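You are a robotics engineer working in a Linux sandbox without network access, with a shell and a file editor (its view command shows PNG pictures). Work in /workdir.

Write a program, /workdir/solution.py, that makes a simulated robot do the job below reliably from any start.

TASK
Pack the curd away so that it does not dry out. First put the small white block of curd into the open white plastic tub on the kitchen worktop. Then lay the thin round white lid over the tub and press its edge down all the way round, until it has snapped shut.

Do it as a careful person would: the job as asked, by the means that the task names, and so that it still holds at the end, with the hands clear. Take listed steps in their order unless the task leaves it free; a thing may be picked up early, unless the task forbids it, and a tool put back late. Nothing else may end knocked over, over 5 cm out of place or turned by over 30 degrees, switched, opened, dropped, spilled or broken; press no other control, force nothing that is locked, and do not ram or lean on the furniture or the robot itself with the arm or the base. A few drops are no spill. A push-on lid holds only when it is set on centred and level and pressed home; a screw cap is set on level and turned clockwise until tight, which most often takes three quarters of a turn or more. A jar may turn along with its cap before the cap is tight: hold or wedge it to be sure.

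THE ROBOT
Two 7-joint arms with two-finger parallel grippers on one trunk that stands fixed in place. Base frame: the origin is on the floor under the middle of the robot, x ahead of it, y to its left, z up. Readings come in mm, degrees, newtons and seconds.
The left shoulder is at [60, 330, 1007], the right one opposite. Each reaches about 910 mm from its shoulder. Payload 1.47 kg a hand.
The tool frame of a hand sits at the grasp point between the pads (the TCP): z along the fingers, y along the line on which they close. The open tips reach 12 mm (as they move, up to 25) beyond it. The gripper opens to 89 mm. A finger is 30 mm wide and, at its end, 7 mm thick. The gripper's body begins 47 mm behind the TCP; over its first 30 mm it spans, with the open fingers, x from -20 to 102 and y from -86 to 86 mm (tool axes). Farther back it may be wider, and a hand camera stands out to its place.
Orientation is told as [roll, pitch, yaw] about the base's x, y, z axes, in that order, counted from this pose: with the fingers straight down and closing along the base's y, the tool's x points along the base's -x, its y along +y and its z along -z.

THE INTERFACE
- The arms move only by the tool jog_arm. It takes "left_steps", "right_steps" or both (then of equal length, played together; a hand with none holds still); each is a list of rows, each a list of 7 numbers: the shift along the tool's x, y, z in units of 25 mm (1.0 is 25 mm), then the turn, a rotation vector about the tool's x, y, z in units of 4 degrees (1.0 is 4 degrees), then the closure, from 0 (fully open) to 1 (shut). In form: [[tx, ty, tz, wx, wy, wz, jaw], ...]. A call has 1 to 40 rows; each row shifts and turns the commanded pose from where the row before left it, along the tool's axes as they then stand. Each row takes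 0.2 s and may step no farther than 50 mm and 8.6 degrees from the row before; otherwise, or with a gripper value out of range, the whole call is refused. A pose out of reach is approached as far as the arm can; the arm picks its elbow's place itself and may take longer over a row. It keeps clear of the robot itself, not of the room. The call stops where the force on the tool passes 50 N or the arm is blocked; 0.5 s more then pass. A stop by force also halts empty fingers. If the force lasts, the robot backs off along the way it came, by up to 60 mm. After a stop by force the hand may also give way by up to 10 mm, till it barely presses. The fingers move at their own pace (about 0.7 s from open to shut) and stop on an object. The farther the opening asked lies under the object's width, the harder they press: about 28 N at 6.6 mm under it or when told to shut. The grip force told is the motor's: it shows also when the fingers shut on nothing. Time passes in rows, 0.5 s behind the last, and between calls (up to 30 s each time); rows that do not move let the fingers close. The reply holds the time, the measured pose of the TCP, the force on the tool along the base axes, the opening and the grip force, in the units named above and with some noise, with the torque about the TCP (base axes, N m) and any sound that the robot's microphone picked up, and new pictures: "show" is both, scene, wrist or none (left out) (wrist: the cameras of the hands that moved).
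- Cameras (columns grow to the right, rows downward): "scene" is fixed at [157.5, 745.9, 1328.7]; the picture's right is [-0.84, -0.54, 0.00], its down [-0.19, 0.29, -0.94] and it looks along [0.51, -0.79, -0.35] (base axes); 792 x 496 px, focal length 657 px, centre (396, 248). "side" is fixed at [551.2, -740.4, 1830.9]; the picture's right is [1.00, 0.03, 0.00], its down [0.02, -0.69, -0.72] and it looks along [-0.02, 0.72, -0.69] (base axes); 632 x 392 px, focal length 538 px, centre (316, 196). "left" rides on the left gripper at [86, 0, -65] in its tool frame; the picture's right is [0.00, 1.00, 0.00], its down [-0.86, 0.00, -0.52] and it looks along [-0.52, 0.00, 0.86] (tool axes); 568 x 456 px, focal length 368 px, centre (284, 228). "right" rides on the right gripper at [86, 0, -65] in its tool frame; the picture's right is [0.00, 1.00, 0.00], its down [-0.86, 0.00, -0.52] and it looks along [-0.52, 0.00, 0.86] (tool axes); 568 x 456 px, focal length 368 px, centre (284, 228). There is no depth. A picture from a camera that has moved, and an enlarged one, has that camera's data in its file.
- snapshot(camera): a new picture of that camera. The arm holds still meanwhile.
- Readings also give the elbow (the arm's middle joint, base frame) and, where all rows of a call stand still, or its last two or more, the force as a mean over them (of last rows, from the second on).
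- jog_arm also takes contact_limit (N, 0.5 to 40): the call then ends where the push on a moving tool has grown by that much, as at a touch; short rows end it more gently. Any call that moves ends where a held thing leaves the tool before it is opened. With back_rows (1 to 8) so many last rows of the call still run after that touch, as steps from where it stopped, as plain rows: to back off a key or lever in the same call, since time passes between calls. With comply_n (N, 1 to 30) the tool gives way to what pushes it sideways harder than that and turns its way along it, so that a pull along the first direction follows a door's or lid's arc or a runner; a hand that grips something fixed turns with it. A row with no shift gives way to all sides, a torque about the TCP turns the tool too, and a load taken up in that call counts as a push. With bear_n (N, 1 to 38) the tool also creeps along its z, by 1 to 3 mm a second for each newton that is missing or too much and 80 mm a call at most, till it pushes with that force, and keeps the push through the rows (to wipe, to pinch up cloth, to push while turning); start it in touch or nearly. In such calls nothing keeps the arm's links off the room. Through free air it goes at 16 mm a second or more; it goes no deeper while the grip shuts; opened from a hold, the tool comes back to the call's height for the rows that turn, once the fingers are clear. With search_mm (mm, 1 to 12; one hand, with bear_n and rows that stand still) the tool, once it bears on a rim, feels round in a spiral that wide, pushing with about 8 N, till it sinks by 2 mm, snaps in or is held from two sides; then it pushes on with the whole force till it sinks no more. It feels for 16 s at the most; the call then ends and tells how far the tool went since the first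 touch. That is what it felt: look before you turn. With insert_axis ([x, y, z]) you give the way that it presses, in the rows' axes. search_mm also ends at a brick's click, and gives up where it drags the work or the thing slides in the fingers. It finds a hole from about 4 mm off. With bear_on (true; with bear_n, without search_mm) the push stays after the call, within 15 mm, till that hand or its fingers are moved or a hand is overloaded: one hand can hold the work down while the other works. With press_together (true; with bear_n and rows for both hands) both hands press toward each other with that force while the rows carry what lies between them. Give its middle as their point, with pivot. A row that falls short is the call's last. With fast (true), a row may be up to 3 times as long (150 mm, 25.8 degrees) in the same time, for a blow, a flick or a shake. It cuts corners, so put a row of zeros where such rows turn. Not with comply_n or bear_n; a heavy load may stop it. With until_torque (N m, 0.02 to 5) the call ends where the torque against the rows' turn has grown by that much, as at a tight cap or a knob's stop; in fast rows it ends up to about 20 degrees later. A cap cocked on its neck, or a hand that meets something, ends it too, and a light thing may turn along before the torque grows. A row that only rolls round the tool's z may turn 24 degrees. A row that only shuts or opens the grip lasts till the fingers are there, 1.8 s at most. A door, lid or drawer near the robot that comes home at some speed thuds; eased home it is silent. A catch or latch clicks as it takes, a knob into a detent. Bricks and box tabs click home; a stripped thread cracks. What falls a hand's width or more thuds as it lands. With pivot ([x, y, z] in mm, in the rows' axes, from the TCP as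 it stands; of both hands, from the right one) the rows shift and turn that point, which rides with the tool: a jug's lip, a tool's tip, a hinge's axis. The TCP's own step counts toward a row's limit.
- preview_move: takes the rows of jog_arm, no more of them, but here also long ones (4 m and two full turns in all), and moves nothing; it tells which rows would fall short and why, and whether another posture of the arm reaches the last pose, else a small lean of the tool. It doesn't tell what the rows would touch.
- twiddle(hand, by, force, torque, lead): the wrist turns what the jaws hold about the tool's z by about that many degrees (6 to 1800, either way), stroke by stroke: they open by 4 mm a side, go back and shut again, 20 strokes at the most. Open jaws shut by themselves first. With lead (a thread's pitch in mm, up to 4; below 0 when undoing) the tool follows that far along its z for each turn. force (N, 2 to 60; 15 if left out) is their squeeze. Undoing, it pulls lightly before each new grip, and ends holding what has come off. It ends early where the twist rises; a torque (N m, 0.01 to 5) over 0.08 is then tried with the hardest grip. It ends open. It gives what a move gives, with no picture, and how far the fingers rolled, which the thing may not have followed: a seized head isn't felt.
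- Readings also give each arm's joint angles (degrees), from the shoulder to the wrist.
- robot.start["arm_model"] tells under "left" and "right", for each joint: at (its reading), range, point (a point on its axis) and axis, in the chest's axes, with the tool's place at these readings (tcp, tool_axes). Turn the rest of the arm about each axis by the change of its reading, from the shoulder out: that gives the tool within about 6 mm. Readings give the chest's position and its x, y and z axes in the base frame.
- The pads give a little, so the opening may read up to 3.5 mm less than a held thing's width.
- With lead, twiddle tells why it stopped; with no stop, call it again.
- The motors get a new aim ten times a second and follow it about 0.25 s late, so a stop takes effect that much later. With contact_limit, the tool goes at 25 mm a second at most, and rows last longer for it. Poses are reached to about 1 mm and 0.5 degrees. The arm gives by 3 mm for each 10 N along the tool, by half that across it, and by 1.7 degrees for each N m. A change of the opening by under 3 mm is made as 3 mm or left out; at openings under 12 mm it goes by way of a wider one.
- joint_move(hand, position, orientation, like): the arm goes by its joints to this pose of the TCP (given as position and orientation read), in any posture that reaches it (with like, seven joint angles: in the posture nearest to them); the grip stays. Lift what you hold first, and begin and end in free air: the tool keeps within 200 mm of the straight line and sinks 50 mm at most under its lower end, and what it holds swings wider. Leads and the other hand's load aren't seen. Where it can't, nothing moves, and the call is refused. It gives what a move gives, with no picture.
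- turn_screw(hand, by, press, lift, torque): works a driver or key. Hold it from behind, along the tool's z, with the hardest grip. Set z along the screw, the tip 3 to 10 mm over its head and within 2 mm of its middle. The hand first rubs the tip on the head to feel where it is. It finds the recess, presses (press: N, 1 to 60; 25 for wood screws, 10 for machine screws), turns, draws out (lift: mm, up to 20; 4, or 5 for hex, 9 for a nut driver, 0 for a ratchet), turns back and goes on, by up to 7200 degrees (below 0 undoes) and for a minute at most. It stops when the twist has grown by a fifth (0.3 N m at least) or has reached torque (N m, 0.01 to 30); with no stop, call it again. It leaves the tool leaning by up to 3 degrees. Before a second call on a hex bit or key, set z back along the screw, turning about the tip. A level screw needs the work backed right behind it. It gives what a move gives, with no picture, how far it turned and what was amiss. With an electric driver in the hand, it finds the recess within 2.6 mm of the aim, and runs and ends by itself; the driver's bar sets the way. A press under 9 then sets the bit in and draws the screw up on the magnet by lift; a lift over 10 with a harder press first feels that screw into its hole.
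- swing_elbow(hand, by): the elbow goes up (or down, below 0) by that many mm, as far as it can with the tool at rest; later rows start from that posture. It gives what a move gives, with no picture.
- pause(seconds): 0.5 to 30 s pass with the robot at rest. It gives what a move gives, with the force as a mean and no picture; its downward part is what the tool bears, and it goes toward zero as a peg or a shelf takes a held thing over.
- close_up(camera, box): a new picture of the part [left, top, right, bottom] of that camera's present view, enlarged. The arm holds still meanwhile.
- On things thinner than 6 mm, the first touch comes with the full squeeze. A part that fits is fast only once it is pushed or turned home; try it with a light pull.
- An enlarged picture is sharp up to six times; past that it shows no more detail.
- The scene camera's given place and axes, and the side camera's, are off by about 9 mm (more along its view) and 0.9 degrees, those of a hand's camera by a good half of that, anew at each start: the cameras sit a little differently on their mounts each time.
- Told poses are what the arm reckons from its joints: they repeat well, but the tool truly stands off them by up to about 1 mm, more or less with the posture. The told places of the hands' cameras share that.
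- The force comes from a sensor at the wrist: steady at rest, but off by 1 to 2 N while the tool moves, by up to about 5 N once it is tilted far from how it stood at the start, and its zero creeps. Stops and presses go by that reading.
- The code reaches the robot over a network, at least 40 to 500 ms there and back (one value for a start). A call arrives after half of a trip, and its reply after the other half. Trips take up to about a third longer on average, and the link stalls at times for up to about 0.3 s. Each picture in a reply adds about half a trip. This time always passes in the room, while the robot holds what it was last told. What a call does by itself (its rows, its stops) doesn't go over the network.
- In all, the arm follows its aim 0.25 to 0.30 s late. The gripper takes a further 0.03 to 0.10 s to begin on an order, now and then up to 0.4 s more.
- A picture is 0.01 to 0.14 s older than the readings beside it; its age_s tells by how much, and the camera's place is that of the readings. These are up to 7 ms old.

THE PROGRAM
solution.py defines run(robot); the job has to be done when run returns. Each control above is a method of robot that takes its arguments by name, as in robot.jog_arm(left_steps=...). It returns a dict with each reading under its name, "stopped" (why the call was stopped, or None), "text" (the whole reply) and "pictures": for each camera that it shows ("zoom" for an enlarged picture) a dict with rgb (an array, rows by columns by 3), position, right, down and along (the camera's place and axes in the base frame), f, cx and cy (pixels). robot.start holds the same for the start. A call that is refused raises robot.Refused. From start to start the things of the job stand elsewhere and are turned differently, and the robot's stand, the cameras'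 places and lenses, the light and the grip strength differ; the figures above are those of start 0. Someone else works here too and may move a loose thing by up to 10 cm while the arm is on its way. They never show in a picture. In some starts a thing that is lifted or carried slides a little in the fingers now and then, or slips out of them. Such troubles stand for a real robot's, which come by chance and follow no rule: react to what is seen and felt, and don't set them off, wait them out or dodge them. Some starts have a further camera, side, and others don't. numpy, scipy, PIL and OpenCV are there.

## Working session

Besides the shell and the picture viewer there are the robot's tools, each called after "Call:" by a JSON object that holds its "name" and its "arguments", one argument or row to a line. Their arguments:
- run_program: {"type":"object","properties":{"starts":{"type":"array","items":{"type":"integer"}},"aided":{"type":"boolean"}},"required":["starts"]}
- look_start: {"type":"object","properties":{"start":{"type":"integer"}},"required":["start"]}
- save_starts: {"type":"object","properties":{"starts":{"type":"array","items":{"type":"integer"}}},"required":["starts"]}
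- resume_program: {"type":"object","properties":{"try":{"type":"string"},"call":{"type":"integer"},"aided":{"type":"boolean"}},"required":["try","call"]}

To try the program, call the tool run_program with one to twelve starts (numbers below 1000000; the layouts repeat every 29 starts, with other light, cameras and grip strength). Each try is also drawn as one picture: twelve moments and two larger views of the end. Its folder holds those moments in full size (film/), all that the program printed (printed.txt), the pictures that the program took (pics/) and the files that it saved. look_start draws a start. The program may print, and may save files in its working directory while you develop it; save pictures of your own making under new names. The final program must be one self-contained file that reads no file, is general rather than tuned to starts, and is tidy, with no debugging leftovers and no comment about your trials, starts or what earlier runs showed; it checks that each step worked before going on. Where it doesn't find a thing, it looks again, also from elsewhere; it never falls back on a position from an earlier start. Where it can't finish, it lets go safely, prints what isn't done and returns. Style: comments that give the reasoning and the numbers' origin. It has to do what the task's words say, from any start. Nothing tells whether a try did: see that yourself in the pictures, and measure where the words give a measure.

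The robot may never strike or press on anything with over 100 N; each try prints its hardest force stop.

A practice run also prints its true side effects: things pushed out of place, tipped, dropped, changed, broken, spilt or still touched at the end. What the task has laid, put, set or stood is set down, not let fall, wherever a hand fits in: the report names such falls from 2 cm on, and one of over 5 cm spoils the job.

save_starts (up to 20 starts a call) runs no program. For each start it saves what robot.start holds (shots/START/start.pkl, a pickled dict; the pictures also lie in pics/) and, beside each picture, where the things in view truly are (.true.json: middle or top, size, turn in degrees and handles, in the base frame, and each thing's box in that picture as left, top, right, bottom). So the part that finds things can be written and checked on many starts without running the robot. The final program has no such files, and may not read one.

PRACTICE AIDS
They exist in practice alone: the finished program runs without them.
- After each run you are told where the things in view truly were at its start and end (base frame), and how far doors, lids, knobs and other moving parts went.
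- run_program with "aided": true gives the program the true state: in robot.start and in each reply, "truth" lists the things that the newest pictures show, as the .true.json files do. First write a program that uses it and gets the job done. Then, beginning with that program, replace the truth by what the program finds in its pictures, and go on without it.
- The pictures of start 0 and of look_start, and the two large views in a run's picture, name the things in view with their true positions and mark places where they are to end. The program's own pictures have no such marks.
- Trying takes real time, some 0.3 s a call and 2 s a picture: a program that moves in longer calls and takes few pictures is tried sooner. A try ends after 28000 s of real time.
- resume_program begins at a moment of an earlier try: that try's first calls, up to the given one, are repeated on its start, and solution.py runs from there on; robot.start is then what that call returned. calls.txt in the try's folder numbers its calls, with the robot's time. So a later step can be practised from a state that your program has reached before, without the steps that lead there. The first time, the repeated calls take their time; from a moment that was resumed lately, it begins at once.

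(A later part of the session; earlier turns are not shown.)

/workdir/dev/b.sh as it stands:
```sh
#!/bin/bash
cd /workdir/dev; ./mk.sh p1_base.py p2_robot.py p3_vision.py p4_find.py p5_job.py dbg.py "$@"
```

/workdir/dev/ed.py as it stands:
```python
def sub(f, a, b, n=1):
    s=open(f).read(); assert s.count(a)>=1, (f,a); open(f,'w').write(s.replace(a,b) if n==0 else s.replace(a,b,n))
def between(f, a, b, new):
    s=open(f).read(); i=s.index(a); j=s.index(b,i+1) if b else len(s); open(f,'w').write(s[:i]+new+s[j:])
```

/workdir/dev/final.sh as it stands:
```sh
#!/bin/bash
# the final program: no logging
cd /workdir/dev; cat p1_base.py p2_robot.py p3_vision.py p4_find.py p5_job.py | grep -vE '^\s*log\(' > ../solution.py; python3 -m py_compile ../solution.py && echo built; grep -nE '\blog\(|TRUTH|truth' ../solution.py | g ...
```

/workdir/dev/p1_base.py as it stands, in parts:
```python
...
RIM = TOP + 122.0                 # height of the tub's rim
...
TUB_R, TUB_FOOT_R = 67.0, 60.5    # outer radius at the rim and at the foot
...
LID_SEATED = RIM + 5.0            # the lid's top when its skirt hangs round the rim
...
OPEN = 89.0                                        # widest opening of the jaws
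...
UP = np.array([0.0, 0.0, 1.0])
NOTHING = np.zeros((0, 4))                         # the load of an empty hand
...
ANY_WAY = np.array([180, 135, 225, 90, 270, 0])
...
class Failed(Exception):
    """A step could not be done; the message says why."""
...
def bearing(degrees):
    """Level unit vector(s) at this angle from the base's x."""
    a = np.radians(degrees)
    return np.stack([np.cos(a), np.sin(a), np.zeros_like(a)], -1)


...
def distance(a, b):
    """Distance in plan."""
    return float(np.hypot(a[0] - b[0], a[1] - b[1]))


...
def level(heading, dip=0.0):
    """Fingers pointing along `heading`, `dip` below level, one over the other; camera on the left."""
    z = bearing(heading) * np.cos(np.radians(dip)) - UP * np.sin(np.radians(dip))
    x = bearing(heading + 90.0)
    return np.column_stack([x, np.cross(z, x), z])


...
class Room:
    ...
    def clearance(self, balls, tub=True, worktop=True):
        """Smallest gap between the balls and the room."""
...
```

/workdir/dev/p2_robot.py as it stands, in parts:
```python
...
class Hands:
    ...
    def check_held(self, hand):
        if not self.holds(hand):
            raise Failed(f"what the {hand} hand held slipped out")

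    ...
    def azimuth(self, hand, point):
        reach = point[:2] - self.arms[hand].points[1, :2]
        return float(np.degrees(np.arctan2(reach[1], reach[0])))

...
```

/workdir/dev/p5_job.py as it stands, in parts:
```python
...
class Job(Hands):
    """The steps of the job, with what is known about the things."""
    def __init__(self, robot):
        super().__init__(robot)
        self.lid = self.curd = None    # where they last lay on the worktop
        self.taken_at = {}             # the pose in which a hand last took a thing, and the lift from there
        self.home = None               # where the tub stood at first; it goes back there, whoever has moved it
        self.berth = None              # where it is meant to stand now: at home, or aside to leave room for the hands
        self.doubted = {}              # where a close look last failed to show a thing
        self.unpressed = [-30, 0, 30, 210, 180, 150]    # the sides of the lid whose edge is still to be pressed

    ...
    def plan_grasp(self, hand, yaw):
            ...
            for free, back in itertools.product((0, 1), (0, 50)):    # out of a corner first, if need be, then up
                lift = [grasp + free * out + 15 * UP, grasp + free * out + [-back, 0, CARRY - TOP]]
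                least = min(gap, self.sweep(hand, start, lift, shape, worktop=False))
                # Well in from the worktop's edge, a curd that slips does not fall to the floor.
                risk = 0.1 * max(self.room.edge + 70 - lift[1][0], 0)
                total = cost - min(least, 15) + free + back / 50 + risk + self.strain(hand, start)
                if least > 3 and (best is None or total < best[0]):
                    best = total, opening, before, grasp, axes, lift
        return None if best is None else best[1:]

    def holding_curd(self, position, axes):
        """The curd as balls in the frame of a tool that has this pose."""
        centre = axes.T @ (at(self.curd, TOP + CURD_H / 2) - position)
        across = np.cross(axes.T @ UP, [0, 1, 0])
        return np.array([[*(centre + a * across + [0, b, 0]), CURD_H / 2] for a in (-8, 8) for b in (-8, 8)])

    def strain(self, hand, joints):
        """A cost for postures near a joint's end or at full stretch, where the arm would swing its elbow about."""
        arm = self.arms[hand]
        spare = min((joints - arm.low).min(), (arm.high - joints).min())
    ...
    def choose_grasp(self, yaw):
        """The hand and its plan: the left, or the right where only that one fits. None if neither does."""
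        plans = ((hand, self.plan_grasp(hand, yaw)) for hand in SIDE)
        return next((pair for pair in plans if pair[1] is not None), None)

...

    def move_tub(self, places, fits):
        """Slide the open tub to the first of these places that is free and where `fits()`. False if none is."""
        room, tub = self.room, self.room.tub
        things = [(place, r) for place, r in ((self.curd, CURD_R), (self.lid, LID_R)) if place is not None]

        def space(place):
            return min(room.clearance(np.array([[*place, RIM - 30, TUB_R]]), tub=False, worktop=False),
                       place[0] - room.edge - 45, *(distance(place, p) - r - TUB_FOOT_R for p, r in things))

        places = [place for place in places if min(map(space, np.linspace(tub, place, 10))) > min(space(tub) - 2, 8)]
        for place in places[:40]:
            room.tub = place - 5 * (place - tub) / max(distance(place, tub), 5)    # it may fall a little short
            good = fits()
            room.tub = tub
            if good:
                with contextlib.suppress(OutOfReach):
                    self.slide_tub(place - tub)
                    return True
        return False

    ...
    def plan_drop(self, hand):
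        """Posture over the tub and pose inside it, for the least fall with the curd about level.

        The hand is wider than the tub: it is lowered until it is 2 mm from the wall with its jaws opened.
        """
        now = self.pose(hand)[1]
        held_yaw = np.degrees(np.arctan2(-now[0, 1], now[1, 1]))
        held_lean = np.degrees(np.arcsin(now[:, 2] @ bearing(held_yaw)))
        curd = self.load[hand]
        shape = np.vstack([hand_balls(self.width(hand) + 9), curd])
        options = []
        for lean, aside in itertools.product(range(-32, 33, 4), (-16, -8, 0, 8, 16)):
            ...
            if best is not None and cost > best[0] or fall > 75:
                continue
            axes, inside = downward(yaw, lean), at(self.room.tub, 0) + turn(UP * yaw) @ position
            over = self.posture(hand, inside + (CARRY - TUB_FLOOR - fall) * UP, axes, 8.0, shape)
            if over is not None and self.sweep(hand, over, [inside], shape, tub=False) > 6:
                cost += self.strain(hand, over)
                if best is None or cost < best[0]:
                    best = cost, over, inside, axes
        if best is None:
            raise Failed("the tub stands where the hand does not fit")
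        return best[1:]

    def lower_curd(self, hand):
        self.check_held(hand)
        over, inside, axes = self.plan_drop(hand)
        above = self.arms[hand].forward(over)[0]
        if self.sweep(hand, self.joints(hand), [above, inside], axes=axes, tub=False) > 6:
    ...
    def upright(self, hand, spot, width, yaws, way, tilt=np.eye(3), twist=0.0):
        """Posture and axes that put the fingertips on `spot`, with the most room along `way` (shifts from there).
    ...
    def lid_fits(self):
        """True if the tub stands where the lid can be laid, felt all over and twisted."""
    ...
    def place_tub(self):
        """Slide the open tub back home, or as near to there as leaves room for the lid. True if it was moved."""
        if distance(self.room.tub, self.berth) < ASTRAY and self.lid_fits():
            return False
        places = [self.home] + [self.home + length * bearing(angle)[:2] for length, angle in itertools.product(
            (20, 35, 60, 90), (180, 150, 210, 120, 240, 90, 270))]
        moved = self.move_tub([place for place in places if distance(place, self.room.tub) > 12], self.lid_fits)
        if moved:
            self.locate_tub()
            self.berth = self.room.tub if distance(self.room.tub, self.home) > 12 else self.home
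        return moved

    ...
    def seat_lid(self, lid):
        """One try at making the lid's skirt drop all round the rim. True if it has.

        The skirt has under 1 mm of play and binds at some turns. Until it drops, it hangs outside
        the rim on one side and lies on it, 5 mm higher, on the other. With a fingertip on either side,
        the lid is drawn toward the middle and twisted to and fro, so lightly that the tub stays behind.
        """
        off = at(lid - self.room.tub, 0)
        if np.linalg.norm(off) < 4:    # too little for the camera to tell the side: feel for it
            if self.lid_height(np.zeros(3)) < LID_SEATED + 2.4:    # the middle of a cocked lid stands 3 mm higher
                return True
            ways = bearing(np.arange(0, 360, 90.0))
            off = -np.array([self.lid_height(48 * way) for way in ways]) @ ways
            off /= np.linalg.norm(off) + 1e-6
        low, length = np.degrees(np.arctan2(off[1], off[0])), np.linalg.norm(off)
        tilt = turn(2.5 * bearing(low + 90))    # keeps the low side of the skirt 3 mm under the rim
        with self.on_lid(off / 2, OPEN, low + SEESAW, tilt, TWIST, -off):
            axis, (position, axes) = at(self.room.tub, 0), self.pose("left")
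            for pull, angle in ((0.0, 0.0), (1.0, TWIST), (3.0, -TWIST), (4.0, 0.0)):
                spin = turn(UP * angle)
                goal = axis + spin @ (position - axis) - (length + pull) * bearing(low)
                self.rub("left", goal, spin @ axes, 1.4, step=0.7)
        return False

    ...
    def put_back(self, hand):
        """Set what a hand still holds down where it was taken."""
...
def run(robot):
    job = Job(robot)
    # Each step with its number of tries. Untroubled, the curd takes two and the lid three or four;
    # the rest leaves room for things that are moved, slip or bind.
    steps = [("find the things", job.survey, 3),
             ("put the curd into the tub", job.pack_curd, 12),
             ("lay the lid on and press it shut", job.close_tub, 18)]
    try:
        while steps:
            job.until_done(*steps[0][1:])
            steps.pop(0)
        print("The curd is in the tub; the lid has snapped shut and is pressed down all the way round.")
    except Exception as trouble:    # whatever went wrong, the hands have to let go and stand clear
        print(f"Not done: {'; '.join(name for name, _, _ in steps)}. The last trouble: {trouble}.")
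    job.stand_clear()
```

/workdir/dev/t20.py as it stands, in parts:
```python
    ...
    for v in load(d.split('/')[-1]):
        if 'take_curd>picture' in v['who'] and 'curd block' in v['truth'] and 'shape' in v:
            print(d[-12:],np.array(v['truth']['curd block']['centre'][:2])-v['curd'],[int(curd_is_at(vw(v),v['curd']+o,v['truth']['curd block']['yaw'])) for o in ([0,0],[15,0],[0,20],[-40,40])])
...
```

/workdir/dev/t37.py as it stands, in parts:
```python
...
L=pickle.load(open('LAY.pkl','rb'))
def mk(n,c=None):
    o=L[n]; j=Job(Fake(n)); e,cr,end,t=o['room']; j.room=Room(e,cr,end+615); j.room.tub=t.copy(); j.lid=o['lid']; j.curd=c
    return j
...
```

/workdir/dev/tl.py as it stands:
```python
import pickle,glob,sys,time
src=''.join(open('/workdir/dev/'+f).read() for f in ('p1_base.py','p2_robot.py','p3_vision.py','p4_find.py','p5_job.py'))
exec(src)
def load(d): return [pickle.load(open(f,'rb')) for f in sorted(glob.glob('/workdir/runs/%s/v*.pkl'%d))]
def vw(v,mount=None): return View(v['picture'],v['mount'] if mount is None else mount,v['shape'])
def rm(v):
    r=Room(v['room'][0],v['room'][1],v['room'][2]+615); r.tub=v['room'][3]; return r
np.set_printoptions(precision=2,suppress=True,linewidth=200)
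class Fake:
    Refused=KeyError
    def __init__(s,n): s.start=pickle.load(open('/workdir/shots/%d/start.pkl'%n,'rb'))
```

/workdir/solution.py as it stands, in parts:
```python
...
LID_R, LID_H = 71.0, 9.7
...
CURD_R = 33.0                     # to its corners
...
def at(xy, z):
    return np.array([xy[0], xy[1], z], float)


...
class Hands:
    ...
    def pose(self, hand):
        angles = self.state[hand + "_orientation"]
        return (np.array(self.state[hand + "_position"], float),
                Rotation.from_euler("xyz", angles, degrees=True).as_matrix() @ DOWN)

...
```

```bash
cd /workdir; f=runs/079_start1024/log.txt; sed -n '70,85p;104,116p;168,184p;202,213p;232,262p' $f | grep -v "^     q" | sed 's/| cap.*//; s/take_curd>//; s/| tub.*//' | cut -c1-190
```

```text
curd_is_at [-0.26  0.01  0.16] 36
45 pack_curd>line l t83 p 774.9,32.1,864.7 o 11.7,-31.5,17.9 F 0.8,-0.9,-0.2 w 88.9 ff 0.0  | ock 791.0,43.0,850.0 t0 y-168.0 
46 squeeze_curd>grip l t84 p 774.9,31.9,864.8 o 11.7,-31.5,17.9 F 0.8,-1.2,-0.4 w 68.0 ff 0.1  | ock 791.0,43.0,850.0 t0 y-168.0 
47 squeeze_curd>grip l t86 p 774.9,31.9,864.9 o 11.7,-31.5,17.9 F 0.9,-0.6,0.1 w 53.2 ff 0.1  | ock 793.0,41.0,850.0 t0 y-166.0 
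squeeze 59.51206513428615 53.01206513428615 0.5
51 squeeze_curd>grip l t92 p 774.9,31.9,864.8 o 11.7,-31.5,17.9 F 1.0,-1.0,-0.4 w 67.3 ff 0.1  | ock 793.0,41.0,850.0 t0 y-166.0 
52 squeeze_curd>grip l t93 p 774.8,31.9,865.0 o 11.7,-31.5,17.9 F 0.7,-1.0,0.1 w 50.5 ff 1.1  | ock 793.0,41.0,850.0 t0 y-165.0 
squeeze 59.51206513428615 50.01206513428615 1.0
56 squeeze_curd>grip l t99 p 774.9,31.9,865.0 o 11.7,-31.5,17.9 F 0.9,-0.8,-0.4 w 67.3 ff 0.1  | ock 793.0,42.0,850.0 t0 y-165.0 
57 squeeze_curd>grip l t100 p 774.9,31.7,865.6 o 11.7,-31.5,17.9 F 1.4,-1.2,1.2 w 47.9 ff 1.5  | ock 793.0,42.0,850.0 t1 y-164.0 
squeeze 59.51206513428615 47.76206513428615 1.9666666666666668
61 move>line l t106 p 764.6,32.7,867.6 o 11.8,-31.4,17.8 F 0.9,-0.6,-1.3 w 47.9 ff 1.4 STOP | ock 784.0,43.0,853.0 t1 y-161.0 
   >> ['stopped in row 3 (left hand): the held thing left the tool; the commanded pose is now the measured one']
63 move>line l t109 p 745.1,32.4,880.1 o 11.7,-31.5,17.9 F 0.8,-1.1,-0.4 w 47.9 ff 1.3  | ock 764.0,43.0,863.0 t6 y-159.0 
64 move>line l t112 p 695.2,32.3,1021.4 o 11.7,-31.5,17.9 F 1.2,-0.5,0.2 w 47.1 ff 0.1  | ock 759.0,44.0,850.0 t0 y-153.0 
FAILED what the left hand held slipped out
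curd_is_at [0.02 0.15 0.33] 36
80 pack_curd>line l t141 p 756.0,41.8,862.4 o 0.0,-15.8,29.9 F 0.6,-0.3,0.3 w 81.7 ff 0.1  | ock 759.0,44.0,850.0 t0 y-153.0 
81 squeeze_curd>grip l t143 p 756.0,41.8,862.5 o 0.0,-15.8,29.9 F 0.6,-0.5,0.5 w 62.3 ff 0.1  | ock 759.0,44.0,850.0 t0 y-153.0 
82 squeeze_curd>grip l t145 p 756.0,41.8,862.6 o 0.0,-15.8,29.9 F 0.6,-0.3,2.0 w 48.3 ff 2.0  | ock 759.0,44.0,850.0 t0 y-153.0 
squeeze 54.27144681893526 47.77144681893526 1.3333333333333333
86 squeeze_curd>grip l t151 p 755.8,41.7,861.6 o 0.0,-15.8,29.9 F 0.6,-0.3,0.3 w 61.9 ff 0.1  | ock 759.0,44.0,850.0 t0 y-153.0 
87 squeeze_curd>grip l t152 p 755.9,41.8,862.3 o 0.0,-15.8,29.9 F 1.2,-0.7,1.4 w 46.7 ff 2.0  | ock 759.0,43.0,850.0 t0 y-153.0 
squeeze 54.27144681893526 46.02144681893526 2.3333333333333335
91 move>line l t158 p 756.5,41.6,876.7 o 0.0,-15.8,29.9 F 0.6,-0.6,-0.7 w 46.7 ff 2.5  | ock 761.0,44.0,855.0 t6 y-152.0 
92 move>line l t162 p 706.8,42.6,1020.5 o 0.0,-15.8,29.9 F 0.7,-0.8,-0.8 w 46.7 ff 2.0  | ock 711.0,44.0,999.0 t6 y-152.0 
93 lower_curd>move>line l t164 p 643.7,67.1,1019.9 o 0.1,-8.1,29.8 F -0.2,-0.6,0.1 w 46.0 ff 0.0 STOP | ock 717.0,114.0,855.0 t83 y60.0 
   >> ['heard: thud', 'stopped in row 5 (left hand): the held thing left the tool; the commanded pose is now the measured one']
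FAILED what the left hand held slipped out
132 move>line l t227 p 699.7,120.9,908.0 o -0.3,-15.9,-8.8 F -0.5,-1.5,0.5 w 88.9 ff 0.0  | ock 717.0,114.0,855.0 t83 y60.0 
133 pack_curd>picture l t227 p 699.7,120.9,908.0 o -0.3,-15.9,-8.8 F -0.5,-1.5,0.5 w 88.9 ff 0.0  | ock 717.0,114.0,855.0 t83 y60.0 
curd_is_at [0.03 0.12 0.33] 36
134 pack_curd>line l t232 p 712.8,118.8,863.7 o 0.2,-16.0,-8.9 F -0.1,-0.9,0.4 w 88.9 ff 0.0  | ock 717.0,114.0,855.0 t83 y60.0 
135 squeeze_curd>grip l t233 p 712.8,118.8,863.9 o 0.2,-16.0,-8.9 F 0.1,-1.0,0.7 w 74.1 ff 0.3  | ock 717.0,114.0,855.0 t83 y60.0 
136 squeeze_curd>grip l t235 p 712.8,118.8,863.9 o 0.2,-16.0,-8.9 F -0.1,-1.2,0.7 w 58.9 ff 0.1  | ock 718.0,117.0,855.0 t83 y61.0 
squeeze 65.77498135047415 59.27498135047415 0.10000000000000002
140 squeeze_curd>grip l t240 p 712.8,118.8,863.9 o 0.2,-16.0,-8.9 F -0.1,-1.1,0.5 w 74.1 ff 0.0  | ock 718.0,117.0,855.0 t83 y61.0 
141 squeeze_curd>grip l t243 p 712.8,118.7,863.9 o 0.2,-16.0,-8.9 F -0.1,-1.5,0.8 w 55.5 ff 1.0  | ock 718.0,117.0,855.0 t83 y61.0 
squeeze 65.77498135047415 55.67498135047415 0.5666666666666668
145 squeeze_curd>grip l t248 p 712.8,118.7,863.9 o 0.2,-16.0,-8.9 F -0.2,-1.3,0.7 w 73.7 ff 0.0  | ock 718.0,117.0,855.0 t83 y61.0 
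146 squeeze_curd>grip l t251 p 712.9,118.6,864.2 o 0.2,-16.0,-8.9 F 0.3,-1.6,2.2 w 53.2 ff 2.1  | ock 718.0,117.0,855.0 t83 y61.0 
squeeze 65.77498135047415 52.77498135047415 1.8333333333333333
150 move>line l t256 p 711.8,118.7,876.6 o 0.2,-16.0,-8.9 F 0.4,-1.3,-0.4 w 53.2 ff 1.8  | ock 717.0,117.0,868.0 t83 y61.0 
151 move>line l t258 p 712.6,118.8,968.4 o 0.2,-16.1,-8.9 F 0.0,-0.9,0.9 w 52.4 ff 0.1 STOP | ock 724.0,121.0,855.0 t121 y106.0 
   >> ['stopped in row 7 (left hand): the held thing left the tool; the commanded pose is now the measured one']
FAILED what the left hand held slipped out
167 pack_curd>line l t289 p 720.6,122.6,865.2 o -0.1,-16.2,-3.0 F 0.4,-0.9,0.7 w 88.9 ff 0.0  | ock 724.0,121.0,855.0 t121 y106.0 
168 squeeze_curd>grip l t291 p 720.6,122.6,865.2 o -0.1,-16.2,-3.0 F 0.1,-0.9,0.5 w 68.0 ff 0.2  | ock 724.0,121.0,855.0 t121 y106.0 
169 squeeze_curd>grip l t293 p 720.6,122.7,864.7 o -0.1,-16.2,-2.9 F 0.3,-1.0,0.8 w 54.3 ff 1.4 STOP | ock 725.0,123.0,855.0 t121 y105.0 
   >> ['stopped in row 3 (left hand): the held thing left the tool; the commanded pose is now the measured one']
squeeze 60.24719962567127 53.74719962567127 1.3999999999999997
173 squeeze_curd>grip l t298 p 720.6,122.6,864.7 o -0.1,-16.2,-2.9 F 0.5,-1.1,0.2 w 68.0 ff 0.1  | ock 725.0,123.0,855.0 t121 y105.0 
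174 squeeze_curd>grip l t300 p 720.6,122.6,865.2 o -0.1,-16.2,-2.9 F 0.4,-1.1,1.3 w 53.2 ff 1.7  | ock 725.0,123.0,855.0 t121 y104.0 
squeeze 60.24719962567127 52.09719962567127 2.2
178 move>line l t306 p 720.9,122.3,877.4 o -0.1,-16.2,-2.9 F 0.0,-0.9,-0.9 w 52.8 ff 2.1  | ock 725.0,123.0,867.0 t121 y104.0 
179 move>line l t308 p 720.7,122.6,955.2 o -0.1,-16.1,-3.0 F 0.3,-0.6,0.0 w 52.1 ff 0.0 STOP | ock 727.0,122.0,855.0 t121 y86.0 
   >> ['stopped in row 6 (left hand): the held thing left the tool; the commanded pose is now the measured one']
FAILED what the left hand held slipped out
196 squeeze_curd>grip l t338 p 723.1,123.8,862.7 o 0.1,-16.2,-12.2 F 0.3,-1.2,0.6 w 66.9 ff 0.1  | ock 727.0,122.0,855.0 t121 y86.0 
197 squeeze_curd>grip l t341 p 723.1,123.8,862.9 o 0.1,-16.2,-12.2 F 0.1,-1.1,0.5 w 53.6 ff 0.2 STOP | ock 728.0,123.0,855.0 t121 y84.0 
   >> ['stopped in row 3 (left hand): the held thing left the tool; the commanded pose is now the measured one']
squeeze 58.96556860326331 52.46556860326331 0.7666666666666666
201 squeeze_curd>grip l t346 p 723.1,123.8,862.9 o 0.1,-16.2,-12.2 F 0.2,-0.9,0.6 w 66.9 ff 0.0  | ock 728.0,123.0,855.0 t121 y84.0 
202 squeeze_curd>grip l t349 p 723.3,123.6,863.6 o 0.1,-16.2,-12.2 F 0.1,-1.4,2.2 w 50.9 ff 1.8  | ock 728.0,123.0,855.0 t121 y84.0 
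squeeze 58.96556860326331 49.865568603263306 1.7
206 squeeze_curd>grip l t354 p 722.8,123.5,862.3 o 0.1,-16.2,-12.2 F 0.0,-1.4,0.2 w 66.5 ff 0.0  | ock 728.0,123.0,855.0 t121 y83.0 
207 squeeze_curd>grip l t356 p 722.9,123.5,862.7 o 0.2,-16.2,-12.2 F -0.2,-1.4,1.1 w 49.8 ff 2.3  | ock 729.0,122.0,855.0 t121 y83.0 
squeeze 58.96556860326331 48.6655686032633 2.2333333333333334
211 move>line l t362 p 693.8,124.6,877.3 o 0.1,-16.2,-12.2 F -0.1,-1.4,-0.5 w 49.0 ff 1.5  | ock 700.0,123.0,867.0 t128 y80.0 
212 move>line l t365 p 693.9,122.7,1020.6 o 0.1,-16.2,-12.2 F 0.3,-1.4,-1.0 w 49.0 ff 1.9  | ock 700.0,121.0,1010.0 t128 y80.0 
213 lower_curd>move>line l t368 p 582.6,34.6,1022.2 o 0.2,0.0,7.9 F 0.2,-0.6,-1.0 w 49.0 ff 2.0  | ock 584.0,35.0,993.0 t168 y104.0 
214 pack_curd>lower_curd>line l t369 p 582.7,34.5,1017.8 o 0.1,0.0,7.9 F 0.4,-0.4,-0.7 w 48.6 ff 1.4 STOP | ock 582.0,34.0,985.0 t155 y104.0 
   >> ['stopped in row 1 (left hand): the held thing left the tool; the commanded pose is now the measured one']
216 pack_curd>lower_curd>line l t373 p 581.8,33.6,1001.6 o 0.2,-0.1,7.9 F 0.2,0.0,-0.8 w 48.6 ff 0.5  | ock 581.0,34.0,969.0 t155 y104.0 
217 pack_curd>lower_curd>picture l t373 p 581.8,33.6,1001.6 o 0.2,-0.1,7.9 F 0.2,0.0,-0.8 w 48.6 ff 0.5  | ock 581.0,34.0,969.0 t155 y104.0 
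rim [1.91353541 0.46641017] 0.6166666666666667 0.9971797174621578
221 pack_curd>lower_curd>line l t381 p 582.1,35.1,950.1 o -0.5,-0.2,7.9 F 0.1,-0.5,-0.6 w 48.6 ff 1.1  | ock 582.0,35.0,917.0 t155 y104.0 
222 pack_curd>lower_curd>picture l t381 p 582.1,35.1,950.1 o -0.5,-0.2,7.9 F 0.1,-0.5,-0.6 w 48.6 ff 1.1  | ock 582.0,35.0,917.0 t155 y104.0 
rim [1.92949944 0.15997664] 0.6166666666666667 0.9903444860526831
223 pack_curd>lower_curd>line l t384 p 581.8,34.7,915.0 o 0.2,0.1,7.9 F 0.8,-0.2,-0.6 w 48.6 ff 0.6  | ock 581.0,35.0,882.0 t155 y104.0 
224 pack_curd>lower_curd>grip l t385 p 581.9,34.6,915.2 o 0.2,0.0,7.4 F 0.3,-0.3,0.5 w 52.1 ff 0.0  | ock 561.0,26.0,853.0 t176 y107.0 
225 pack_curd>lower_curd>grip l t387 p 581.8,34.6,915.2 o 0.2,0.1,7.4 F 0.3,-0.1,0.8 w 54.7 ff 0.0  | ock 561.0,26.0,853.0 t176 y107.0 
226 pack_curd>lower_curd>grip l t388 p 581.8,34.6,915.2 o 0.2,0.0,7.4 F 0.3,-0.1,0.8 w 58.1 ff 0.1  | ock 561.0,26.0,853.0 t176 y107.0 
227 lower_curd>move>line l t391 p 583.7,34.5,1022.8 o 0.2,0.0,7.4 F 0.3,0.0,1.1 w 58.1 ff 0.1  | ock 561.0,26.0,853.0 t176 y107.0 
228 locate>look>transfer l t394 p 548.2,54.4,1132.5 o -0.1,31.2,150.6 F 0.0,-2.8,0.5 w 58.1 ff 0.2  | ock 561.0,26.0,853.0 t176 y107.0 
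229 locate>look>grip l t396 p 548.3,54.2,1132.5 o -0.2,31.2,150.5 F -0.3,-2.6,0.6 w 88.9 ff 0.0  | ock 561.0,26.0,853.0 t176 y107.0 
230 locate>look>picture l t396 p 548.3,54.2,1132.5 o -0.2,31.2,150.5 F -0.3,-2.6,0.6 w 88.9 ff 0.0  | ock 561.0,26.0,853.0 t176 y107.0 
relief 0.06982988864183426 False [-21.47934386 -43.00336601]
```

```bash
cd /workdir/dev; cat > /tmp/x.py <<'E'
from ed import *
f='p5_job.py'
sub(f, """        self.unpressed = [""", """        # Too hard a touch turns the tub along with the lid, too light a one slips on it: so the tries differ.
        self.seating_forces = itertools.cycle((1.4, 0.6, 1.0))
        self.unpressed = [""")
sub(f, """            axis, (position, axes) = at(self.room.tub, 0), self.pose("left")
""", """            axis, (position, axes), force = at(self.room.tub, 0), self.pose("left"), next(self.seating_forces)
""")
sub(f, "spin @ axes, 1.4, step=0.7)", "spin @ axes, force, step=0.7)")
sub(f, """        things = [(place, r) for place, r in ((self.curd, CURD_R), (self.lid, LID_R)) if place is not None]
""", """        things = [(place, r) for place, r in ((self.curd, CURD_R), (self.lid, LID_R)) if place is not None]
        front = min(room.edge + 45, self.home[0] - 10)    # most of its foot stays on the worktop
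""")
sub(f, "place[0] - room.edge - 45, *(", "place[0] - front, *(")
sub(f, """job.close_tub, 18)]""", """job.close_tub, 22)]""")
E
PYTHONPATH=. python3 /tmp/x.py; sed -n 1,18p p5_job.py; ./final.sh;  awk 'length>120{print FILENAME": "FNR": "length": "$0}' ../solution.py
```

```text
# ---------------------------------------------------------------- the job

class Job(Hands):
    """The steps of the job, with what is known about the things."""

    def __init__(self, robot):
        super().__init__(robot)
        self.lid = self.curd = None    # where they last lay on the worktop
        self.taken_at = {}             # the pose in which a hand last took a thing, and the lift from there
        self.home = None               # where the tub stood at first; it goes back there, whoever has moved it
        self.berth = None              # where it is meant to stand now: at home, or aside to leave room for the hands
        self.doubted = {}              # where a close look last failed to show a thing
        # Too hard a touch turns the tub along with the lid, too light a one slips on it: so the tries differ.
        self.seating_forces = itertools.cycle((1.4, 0.6, 1.0))
        self.unpressed = [-30, 0, 30, 210, 180, 150]    # the sides of the lid whose edge is still to be pressed

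    # ---- finding things

built
```

```bash
cd /workdir/dev; cat t37.py; nproc; python3 -c "
import pickle; L=pickle.load(open('LAY.pkl','rb')); print(type(L),len(L)); k=list(L)[0]; print(k if not isinstance(k,dict) else k.keys()); print(L[k] if not isinstance(k,(dict,tuple)) else '')" | cut -c1-600
```

```text
# planner coverage for moved curds: t37.py part
from tl import *
import tl
tl.log=lambda *a:None
L=pickle.load(open('LAY.pkl','rb'))
def mk(n,c=None):
    o=L[n]; j=Job(Fake(n)); e,cr,end,t=o['room']; j.room=Room(e,cr,end+615); j.room.tub=t.copy(); j.lid=o['lid']; j.curd=c
    return j
def samples():
    rng=np.random.default_rng(1); S=[]
    for n in range(29):
        j=mk(n); k=0
        while k<14:
            c=L[n]['curd'][:2]+rng.uniform(50,100)*bearing(rng.uniform(0,360))[:2]
            if j.room.clearance(np.array([[*c,850,0]]),tub=False,worktop=False)<30 or distance(c,j.room.tub)<102 or c[0]-j.room.edge<45: continue
            S.append((n,c,rng.uniform(0,90))); k+=1
    return S
if __name__=='__main__':
    R=[]
    for i,(n,c,yaw) in enumerate(samples()):
        if i%2!=int(sys.argv[1]): continue
        j=mk(n,c); t=time.time(); ch=j.choose_grasp(yaw); how='direct'; info=None
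        if ch is None:
            sl=[]; j.slide_tub=lambda by: sl.append(by)
            try: j.make_way(yaw); how='tub%.0f'%np.linalg.norm(sl[0])
            except Failed: how='NONE'
        else:
            ax=ch[1][3]; info=(ch[0],round(np.degrees(np.arccos(min(-ax[2,2],1)))),round(((np.degrees(np.arctan2(ax[1,1],ax[0,1]))-yaw+45)%90)-45))
        R.append((i,n,c,yaw,how,info,time.time()-t)); pickle.dump(R,open('P%s.pkl'%sys.argv[1],'wb'))
2
<class 'dict'> 29
10
{'room': (573.25, 272.0, -611.0, array([742.87833578, -58.05608088])), 'lid': array([ 678.04933489, -305.67562272]), 'curd': array([ 734.,  174.,  850., -174.])}
```

```bash
cd /workdir/dev; cat tl.py; ./b.sh; cat > t50.py <<'E'
# coverage for a tub that someone moved: t50.py part
from t37 import *
def samples():
    rng=np.random.default_rng(2); S=[]
    for n in range(29):
        j=mk(n); k=0
        while k<8:
            t=j.room.tub+rng.uniform(55,100)*bearing(rng.uniform(0,360))[:2]
            if j.room.clearance(np.array([[*t,RIM-30,TUB_R]]),tub=False,worktop=False)<5 or distance(t,j.lid)<140 or t[0]-j.room.edge<50: continue
            S.append((n,t)); k+=1
    return S
R=[]
for i,(n,t) in enumerate(samples()):
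    if i%2!=int(sys.argv[1]): continue
    t0=time.time(); j=mk(n,L[n]['curd'][:2]); j.home=j.berth=j.room.tub.copy()
    ch=j.choose_grasp(L[n]['curd'][3]%90); drop='-'
    j.room.tub=t
    if ch is not None:
        hand,(op,before,grasp,axes,lift)=ch
        j.load[hand]=j.holding_curd(grasp,axes); j.pose=lambda h:(lift[-1],axes); j.width=lambda h:47.0; j.holds=lambda h:False
        try: j.plan_drop(hand); drop='ok'
        except Failed: drop='NODROP'
        j.load[hand]=NOTHING
    j.curd=None; sl=[]
    class Stop(Exception): pass
    def park(h):
        raise Stop
    real=j.slide_tub
    def slide(by):
        try: real(by)
        except Stop: sl.append(j.room.tub+by)
    j.park=park; j.slide_tub=slide; j.locate_tub=lambda:None
    fits=j.lid_fits(); j.place_tub()
    how='slide%.0f'%distance(sl[0],j.home) if sl else 'NOSLIDE'
    if not sl:
        try: j.upright('left',at(t,LID_SEATED),OPEN,j.azimuth('left',t)+ANY_WAY,[70*UP,-8*UP,at(j.home-t,0)]); how+=' draw'
        except OutOfReach: how+=' NODRAW'
    print(i,n,t.round(),'in %.0f'%(t[0]-j.room.edge),(t-j.home).round(),drop,'fits' if fits else 'NOFIT',how,'%.0fs'%(time.time()-t0),flush=True)
E
(OMP_NUM_THREADS=1 timeout 570 python3 t50.py 0 > /tmp/c0.txt 2>&1 &) ; OMP_NUM_THREADS=1 timeout 570 python3 t50.py 1 > /tmp/c1.txt 2>&1; sleep 5; cat /tmp/c[01].txt | wc -l; cat /tmp/c[01].txt | grep -v "ok [a-zA-Z]* slide0 " | sort -n
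```

```text
import pickle,glob,sys,time
src=''.join(open('/workdir/dev/'+f).read() for f in ('p1_base.py','p2_robot.py','p3_vision.py','p4_find.py','p5_job.py'))
exec(src)
def load(d): return [pickle.load(open(f,'rb')) for f in sorted(glob.glob('/workdir/runs/%s/v*.pkl'%d))]
def vw(v,mount=None): return View(v['picture'],v['mount'] if mount is None else mount,v['shape'])
def rm(v):
    r=Room(v['room'][0],v['room'][1],v['room'][2]+615); r.tub=v['room'][3]; return r
np.set_printoptions(precision=2,suppress=True,linewidth=200)
class Fake:
    Refused=KeyError
    def __init__(s,n): s.start=pickle.load(open('/workdir/shots/%d/start.pkl'%n,'rb'))
232
82 10 [ 790. -135.] in 217 [ 47. -77.] NODROP NOFIT slide0 3s
83 10 [ 783. -116.] in 210 [ 40. -58.] NODROP NOFIT slide0 4s
85 10 [681. -33.] in 108 [-62.  25.] ok fits slide20 11s
86 10 [689. -32.] in 115 [-54.  26.] ok fits slide20 13s
160 20 [766. 171.] in 191 [-55.  23.] ok fits slide20 8s
161 20 [743.  89.] in 169 [-77. -58.] ok fits slide20 8s
162 20 [761. 164.] in 187 [-59.  17.] ok fits slide20 8s
163 20 [747. 182.] in 173 [-73.  34.] ok fits slide20 6s
164 20 [729. 160.] in 155 [-91.  12.] ok fits slide35 10s
165 20 [912. 165.] in 338 [92. 18.] NODROP NOFIT NOSLIDE NODRAW 4s
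166 20 [769. 203.] in 195 [-51.  56.] ok fits slide20 7s
167 20 [787.  61.] in 213 [-33. -87.] ok NOFIT slide35 5s
```

```bash
cd /workdir/dev; cat > /tmp/x.py <<'E'
from ed import *
f='p5_job.py'
sub(f, '''for the least fall with the curd about level.

        The hand is wider''', '''for the least fall with the curd about level; or None.

        The hand is wider''')
sub(f, """        if best is None:
            raise Failed("the tub stands where the hand does not fit")
        return best[1:]

    def lower_curd(self, hand):
        self.check_held(hand)
        over, inside, axes = self.plan_drop(hand)
""", """        return None if best is None else best[1:]

    def lower_curd(self, hand):
        self.check_held(hand)
        plan = self.plan_drop(hand)
        if plan is None:    # the leaning fingers of an empty hand reach farther, and can fetch the tub
            self.put_back(hand)
            self.move_tub(self.berths(), lambda: True)
            raise Failed("the tub stood where the hand with the curd does not fit")
        over, inside, axes = plan
""")
between(f, "        places = [self.home] + [", "        if moved:", """        moved = self.move_tub(self.berths(), self.lid_fits)
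""")
sub(f, "    def move_tub(", '''    def berths(self):
        """Other places for the tub: its home, then ever farther from there, toward the robot or sideways."""
        places = [self.home] + [self.home + length * bearing(angle)[:2] for length in (20, 35, 60, 90)
                                for angle in (180, 150, 210, 120, 240, 90, 270)]
        return [place for place in places if distance(place, self.room.tub) > 12]

    def move_tub(''')
E
PYTHONPATH=. python3 /tmp/x.py; cat > nodrop.py <<'E'
_pd = Job.plan_drop
_ND = [1]
def _nodrop(self, hand):
    if _ND[0]:
        _ND[0] = 0
        return None
    return _pd(self, hand)
Job.plan_drop = _nodrop
E
./b.sh nodrop.py
```

```text
(no output)
```

Call:
{"name": "run_program", "arguments": {
  "starts": [1025,3015,1020,1006],
  "aided": true
}}

```text
start 1025: the program ran to its end; ended at 620 s after 346 calls; force stops 0; side effects: none; picture: runs/082_start1025/film.png
truly, at the start (base frame, mm): curd block middle [734.0, 174.0, 850.0], turned -174.0 degrees; cream tub middle [747.0, -57.0, 891.0], turned 102.0 degrees
truly, at the end (base frame, mm): curd block middle [764.0, -60.0, 854.0], turned 156.0 degrees; cream tub middle [737.0, -47.0, 891.0], turned 94.0 degrees
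truly, parts that move: stereo tuning knob turns from 0 (shut) to 270 (open) degrees: 0 at the start, 0 to 0 on the way, 0 at the end; far cassette flap turns from 0 (shut) to 38 (open) degrees: -0 at the start, -0 to -0 on the way, -0 at the end; stereo volume knob turns from 0 (shut) to 240 (open) degrees: 0 at the start, 0 to 0 on the way, 0 at the end; stereo power knob turns from 0 (shut) to 70 (open) degrees: 0 at the start, 0 to 0 on the way, 0 at the end; near cassette flap turns from 0 (shut) to 38 (open) degrees: -0 at the start, -0 to -0 on the way, -0 at the end; far kitchen drawer slides from 0 (shut) to 343 (open) mm: 0 at the start, 0 to 0 on the way, 0 at the end; middle kitchen drawer slides from 0 (shut) to 343 (open) mm: 0 at the start, 0 to 0 on the way, 0 at the end
Trying again: the tub stood where the hand with the curd does not fit.
The curd is in the tub; the lid has snapped shut and is pressed down all the way round.

start 3015: the program ran to its end; ended at 456 s after 214 calls; force stops 0; side effects: none; picture: runs/082_start3015/film.png
truly, at the start (base frame, mm): curd block middle [742.0, 340.0, 850.0], turned -165.0 degrees; cream tub middle [664.0, 207.0, 891.0], turned -168.0 degrees; honey jar lid middle [610.0, 587.0, 936.0], turned -120.0 degrees
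truly, at the end (base frame, mm): curd block middle [659.0, 205.0, 854.0], turned -178.0 degrees; cream tub middle [670.0, 212.0, 891.0], turned -175.0 degrees; honey jar lid middle [610.0, 587.0, 936.0], turned -120.0 degrees
truly, parts that move: far kitchen drawer slides from 0 (shut) to 343 (open) mm: 0 at the start, 0 to 0 on the way, 0 at the end; stereo tuning knob turns from 0 (shut) to 270 (open) degrees: 0 at the start, 0 to 0 on the way, 0 at the end; stereo volume knob turns from 0 (shut) to 240 (open) degrees: 0 at the start, 0 to 0 on the way, 0 at the end; far cassette flap turns from 0 (shut) to 38 (open) degrees: -0 at the start, -0 to -0 on the way, -0 at the end; stereo power knob turns from 0 (shut) to 70 (open) degrees: 0 at the start, 0 to 0 on the way, 0 at the end; near cassette flap turns from 0 (shut) to 38 (open) degrees: -0 at the start, -0 to -0 on the way, -0 at the end; middle kitchen drawer slides from 0 (shut) to 343 (open) mm: 0 at the start, 0 to 0 on the way, 0 at the end; near kitchen drawer slides from 0 (shut) to 343 (open) mm: 0 at the start, 0 to 0 on the way, 0 at the end
Trying again: the tub stood where the hand with the curd does not fit.
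The curd is in the tub; the lid has snapped shut and is pressed down all the way round.

start 1020: the program ran to its end; ended at 466 s after 260 calls; force stops 0; side effects: none; picture: runs/082_start1020/film.png
truly, at the start (base frame, mm): curd block middle [820.0, 85.0, 850.0], turned -23.0 degrees; cream tub middle [575.0, 26.0, 891.0], turned 180.0 degrees; honey jar lid middle [610.0, 504.0, 936.0], turned -120.0 degrees; honey jar middle [610.0, 504.0, 883.0], turned -120.0 degrees; low crate middle [635.0, 594.0, 915.0], turned -90.0 degrees
truly, at the end (base frame, mm): curd block middle [592.0, 50.0, 854.0], turned -42.0 degrees; cream tub middle [569.0, 42.0, 891.0], turned 173.0 degrees; honey jar lid middle [610.0, 504.0, 936.0], turned -120.0 degrees; cream tub cap middle [569.0, 42.0, 951.0], turned 148.0 degrees; honey jar middle [610.0, 504.0, 883.0], turned -120.0 degrees; low crate middle [635.0, 594.0, 915.0], turned -90.0 degrees
truly, parts that move: stereo tuning knob turns from 0 (shut) to 270 (open) degrees: 0 at the start, 0 to 0 on the way, 0 at the end; far kitchen drawer slides from 0 (shut) to 343 (open) mm: 0 at the start, 0 to 0 on the way, 0 at the end; stereo volume knob turns from 0 (shut) to 240 (open) degrees: 0 at the start, 0 to 0 on the way, 0 at the end; stereo power knob turns from 0 (shut) to 70 (open) degrees: 0 at the start, 0 to 0 on the way, 0 at the end; far cassette flap turns from 0 (shut) to 38 (open) degrees: -0 at the start, -0 to -0 on the way, -0 at the end; near cassette flap turns from 0 (shut) to 38 (open) degrees: -0 at the start, -0 to -0 on the way, -0 at the end; middle kitchen drawer slides from 0 (shut) to 343 (open) mm: 0 at the start, 0 to 0 on the way, 0 at the end
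Trying again: the tub stood where the hand with the curd does not fit.
Trying again: what the right hand held slipped out.
The curd is in the tub; the lid has snapped shut and is pressed down all the way round.

start 1006: the program ran to its end; ended at 701 s after 343 calls; force stops 0; side effects: none; picture: runs/082_start1006/film.png
truly, at the start (base frame, mm): curd block middle [707.0, 321.0, 850.0], turned 149.0 degrees; cream tub middle [821.0, 145.0, 891.0], turned -117.0 degrees
truly, at the end (base frame, mm): curd block middle [817.0, 144.0, 854.0], turned -94.0 degrees; cream tub middle [809.0, 142.0, 891.0], turned -113.0 degrees
truly, parts that move: far kitchen drawer slides from 0 (shut) to 343 (open) mm: 0 at the start, 0 to 0 on the way, 0 at the end; stereo tuning knob turns from 0 (shut) to 270 (open) degrees: 0 at the start, 0 to 0 on the way, 0 at the end; stereo volume knob turns from 0 (shut) to 240 (open) degrees: 0 at the start, 0 to 0 on the way, 0 at the end; far cassette flap turns from 0 (shut) to 38 (open) degrees: -0 at the start, -0 to -0 on the way, -0 at the end; stereo power knob turns from 0 (shut) to 70 (open) degrees: 0 at the start, 0 to 0 on the way, 0 at the end; near cassette flap turns from 0 (shut) to 38 (open) degrees: -0 at the start, -0 to -0 on the way, -0 at the end; middle kitchen drawer slides from 0 (shut) to 343 (open) mm: 0 at the start, 0 to 0 on the way, 0 at the end; near kitchen drawer slides from 0 (shut) to 343 (open) mm: 0 at the start, 0 to 0 on the way, 0 at the end
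Trying again: the tub stood where the hand with the curd does not fit.
Trying again: the curd is no longer where it was.
Trying again: what the left hand held slipped out.
Trying again: the tub stands where the lid cannot be brought.
The curd is in the tub; the lid has snapped shut and is pressed down all the way round.
```

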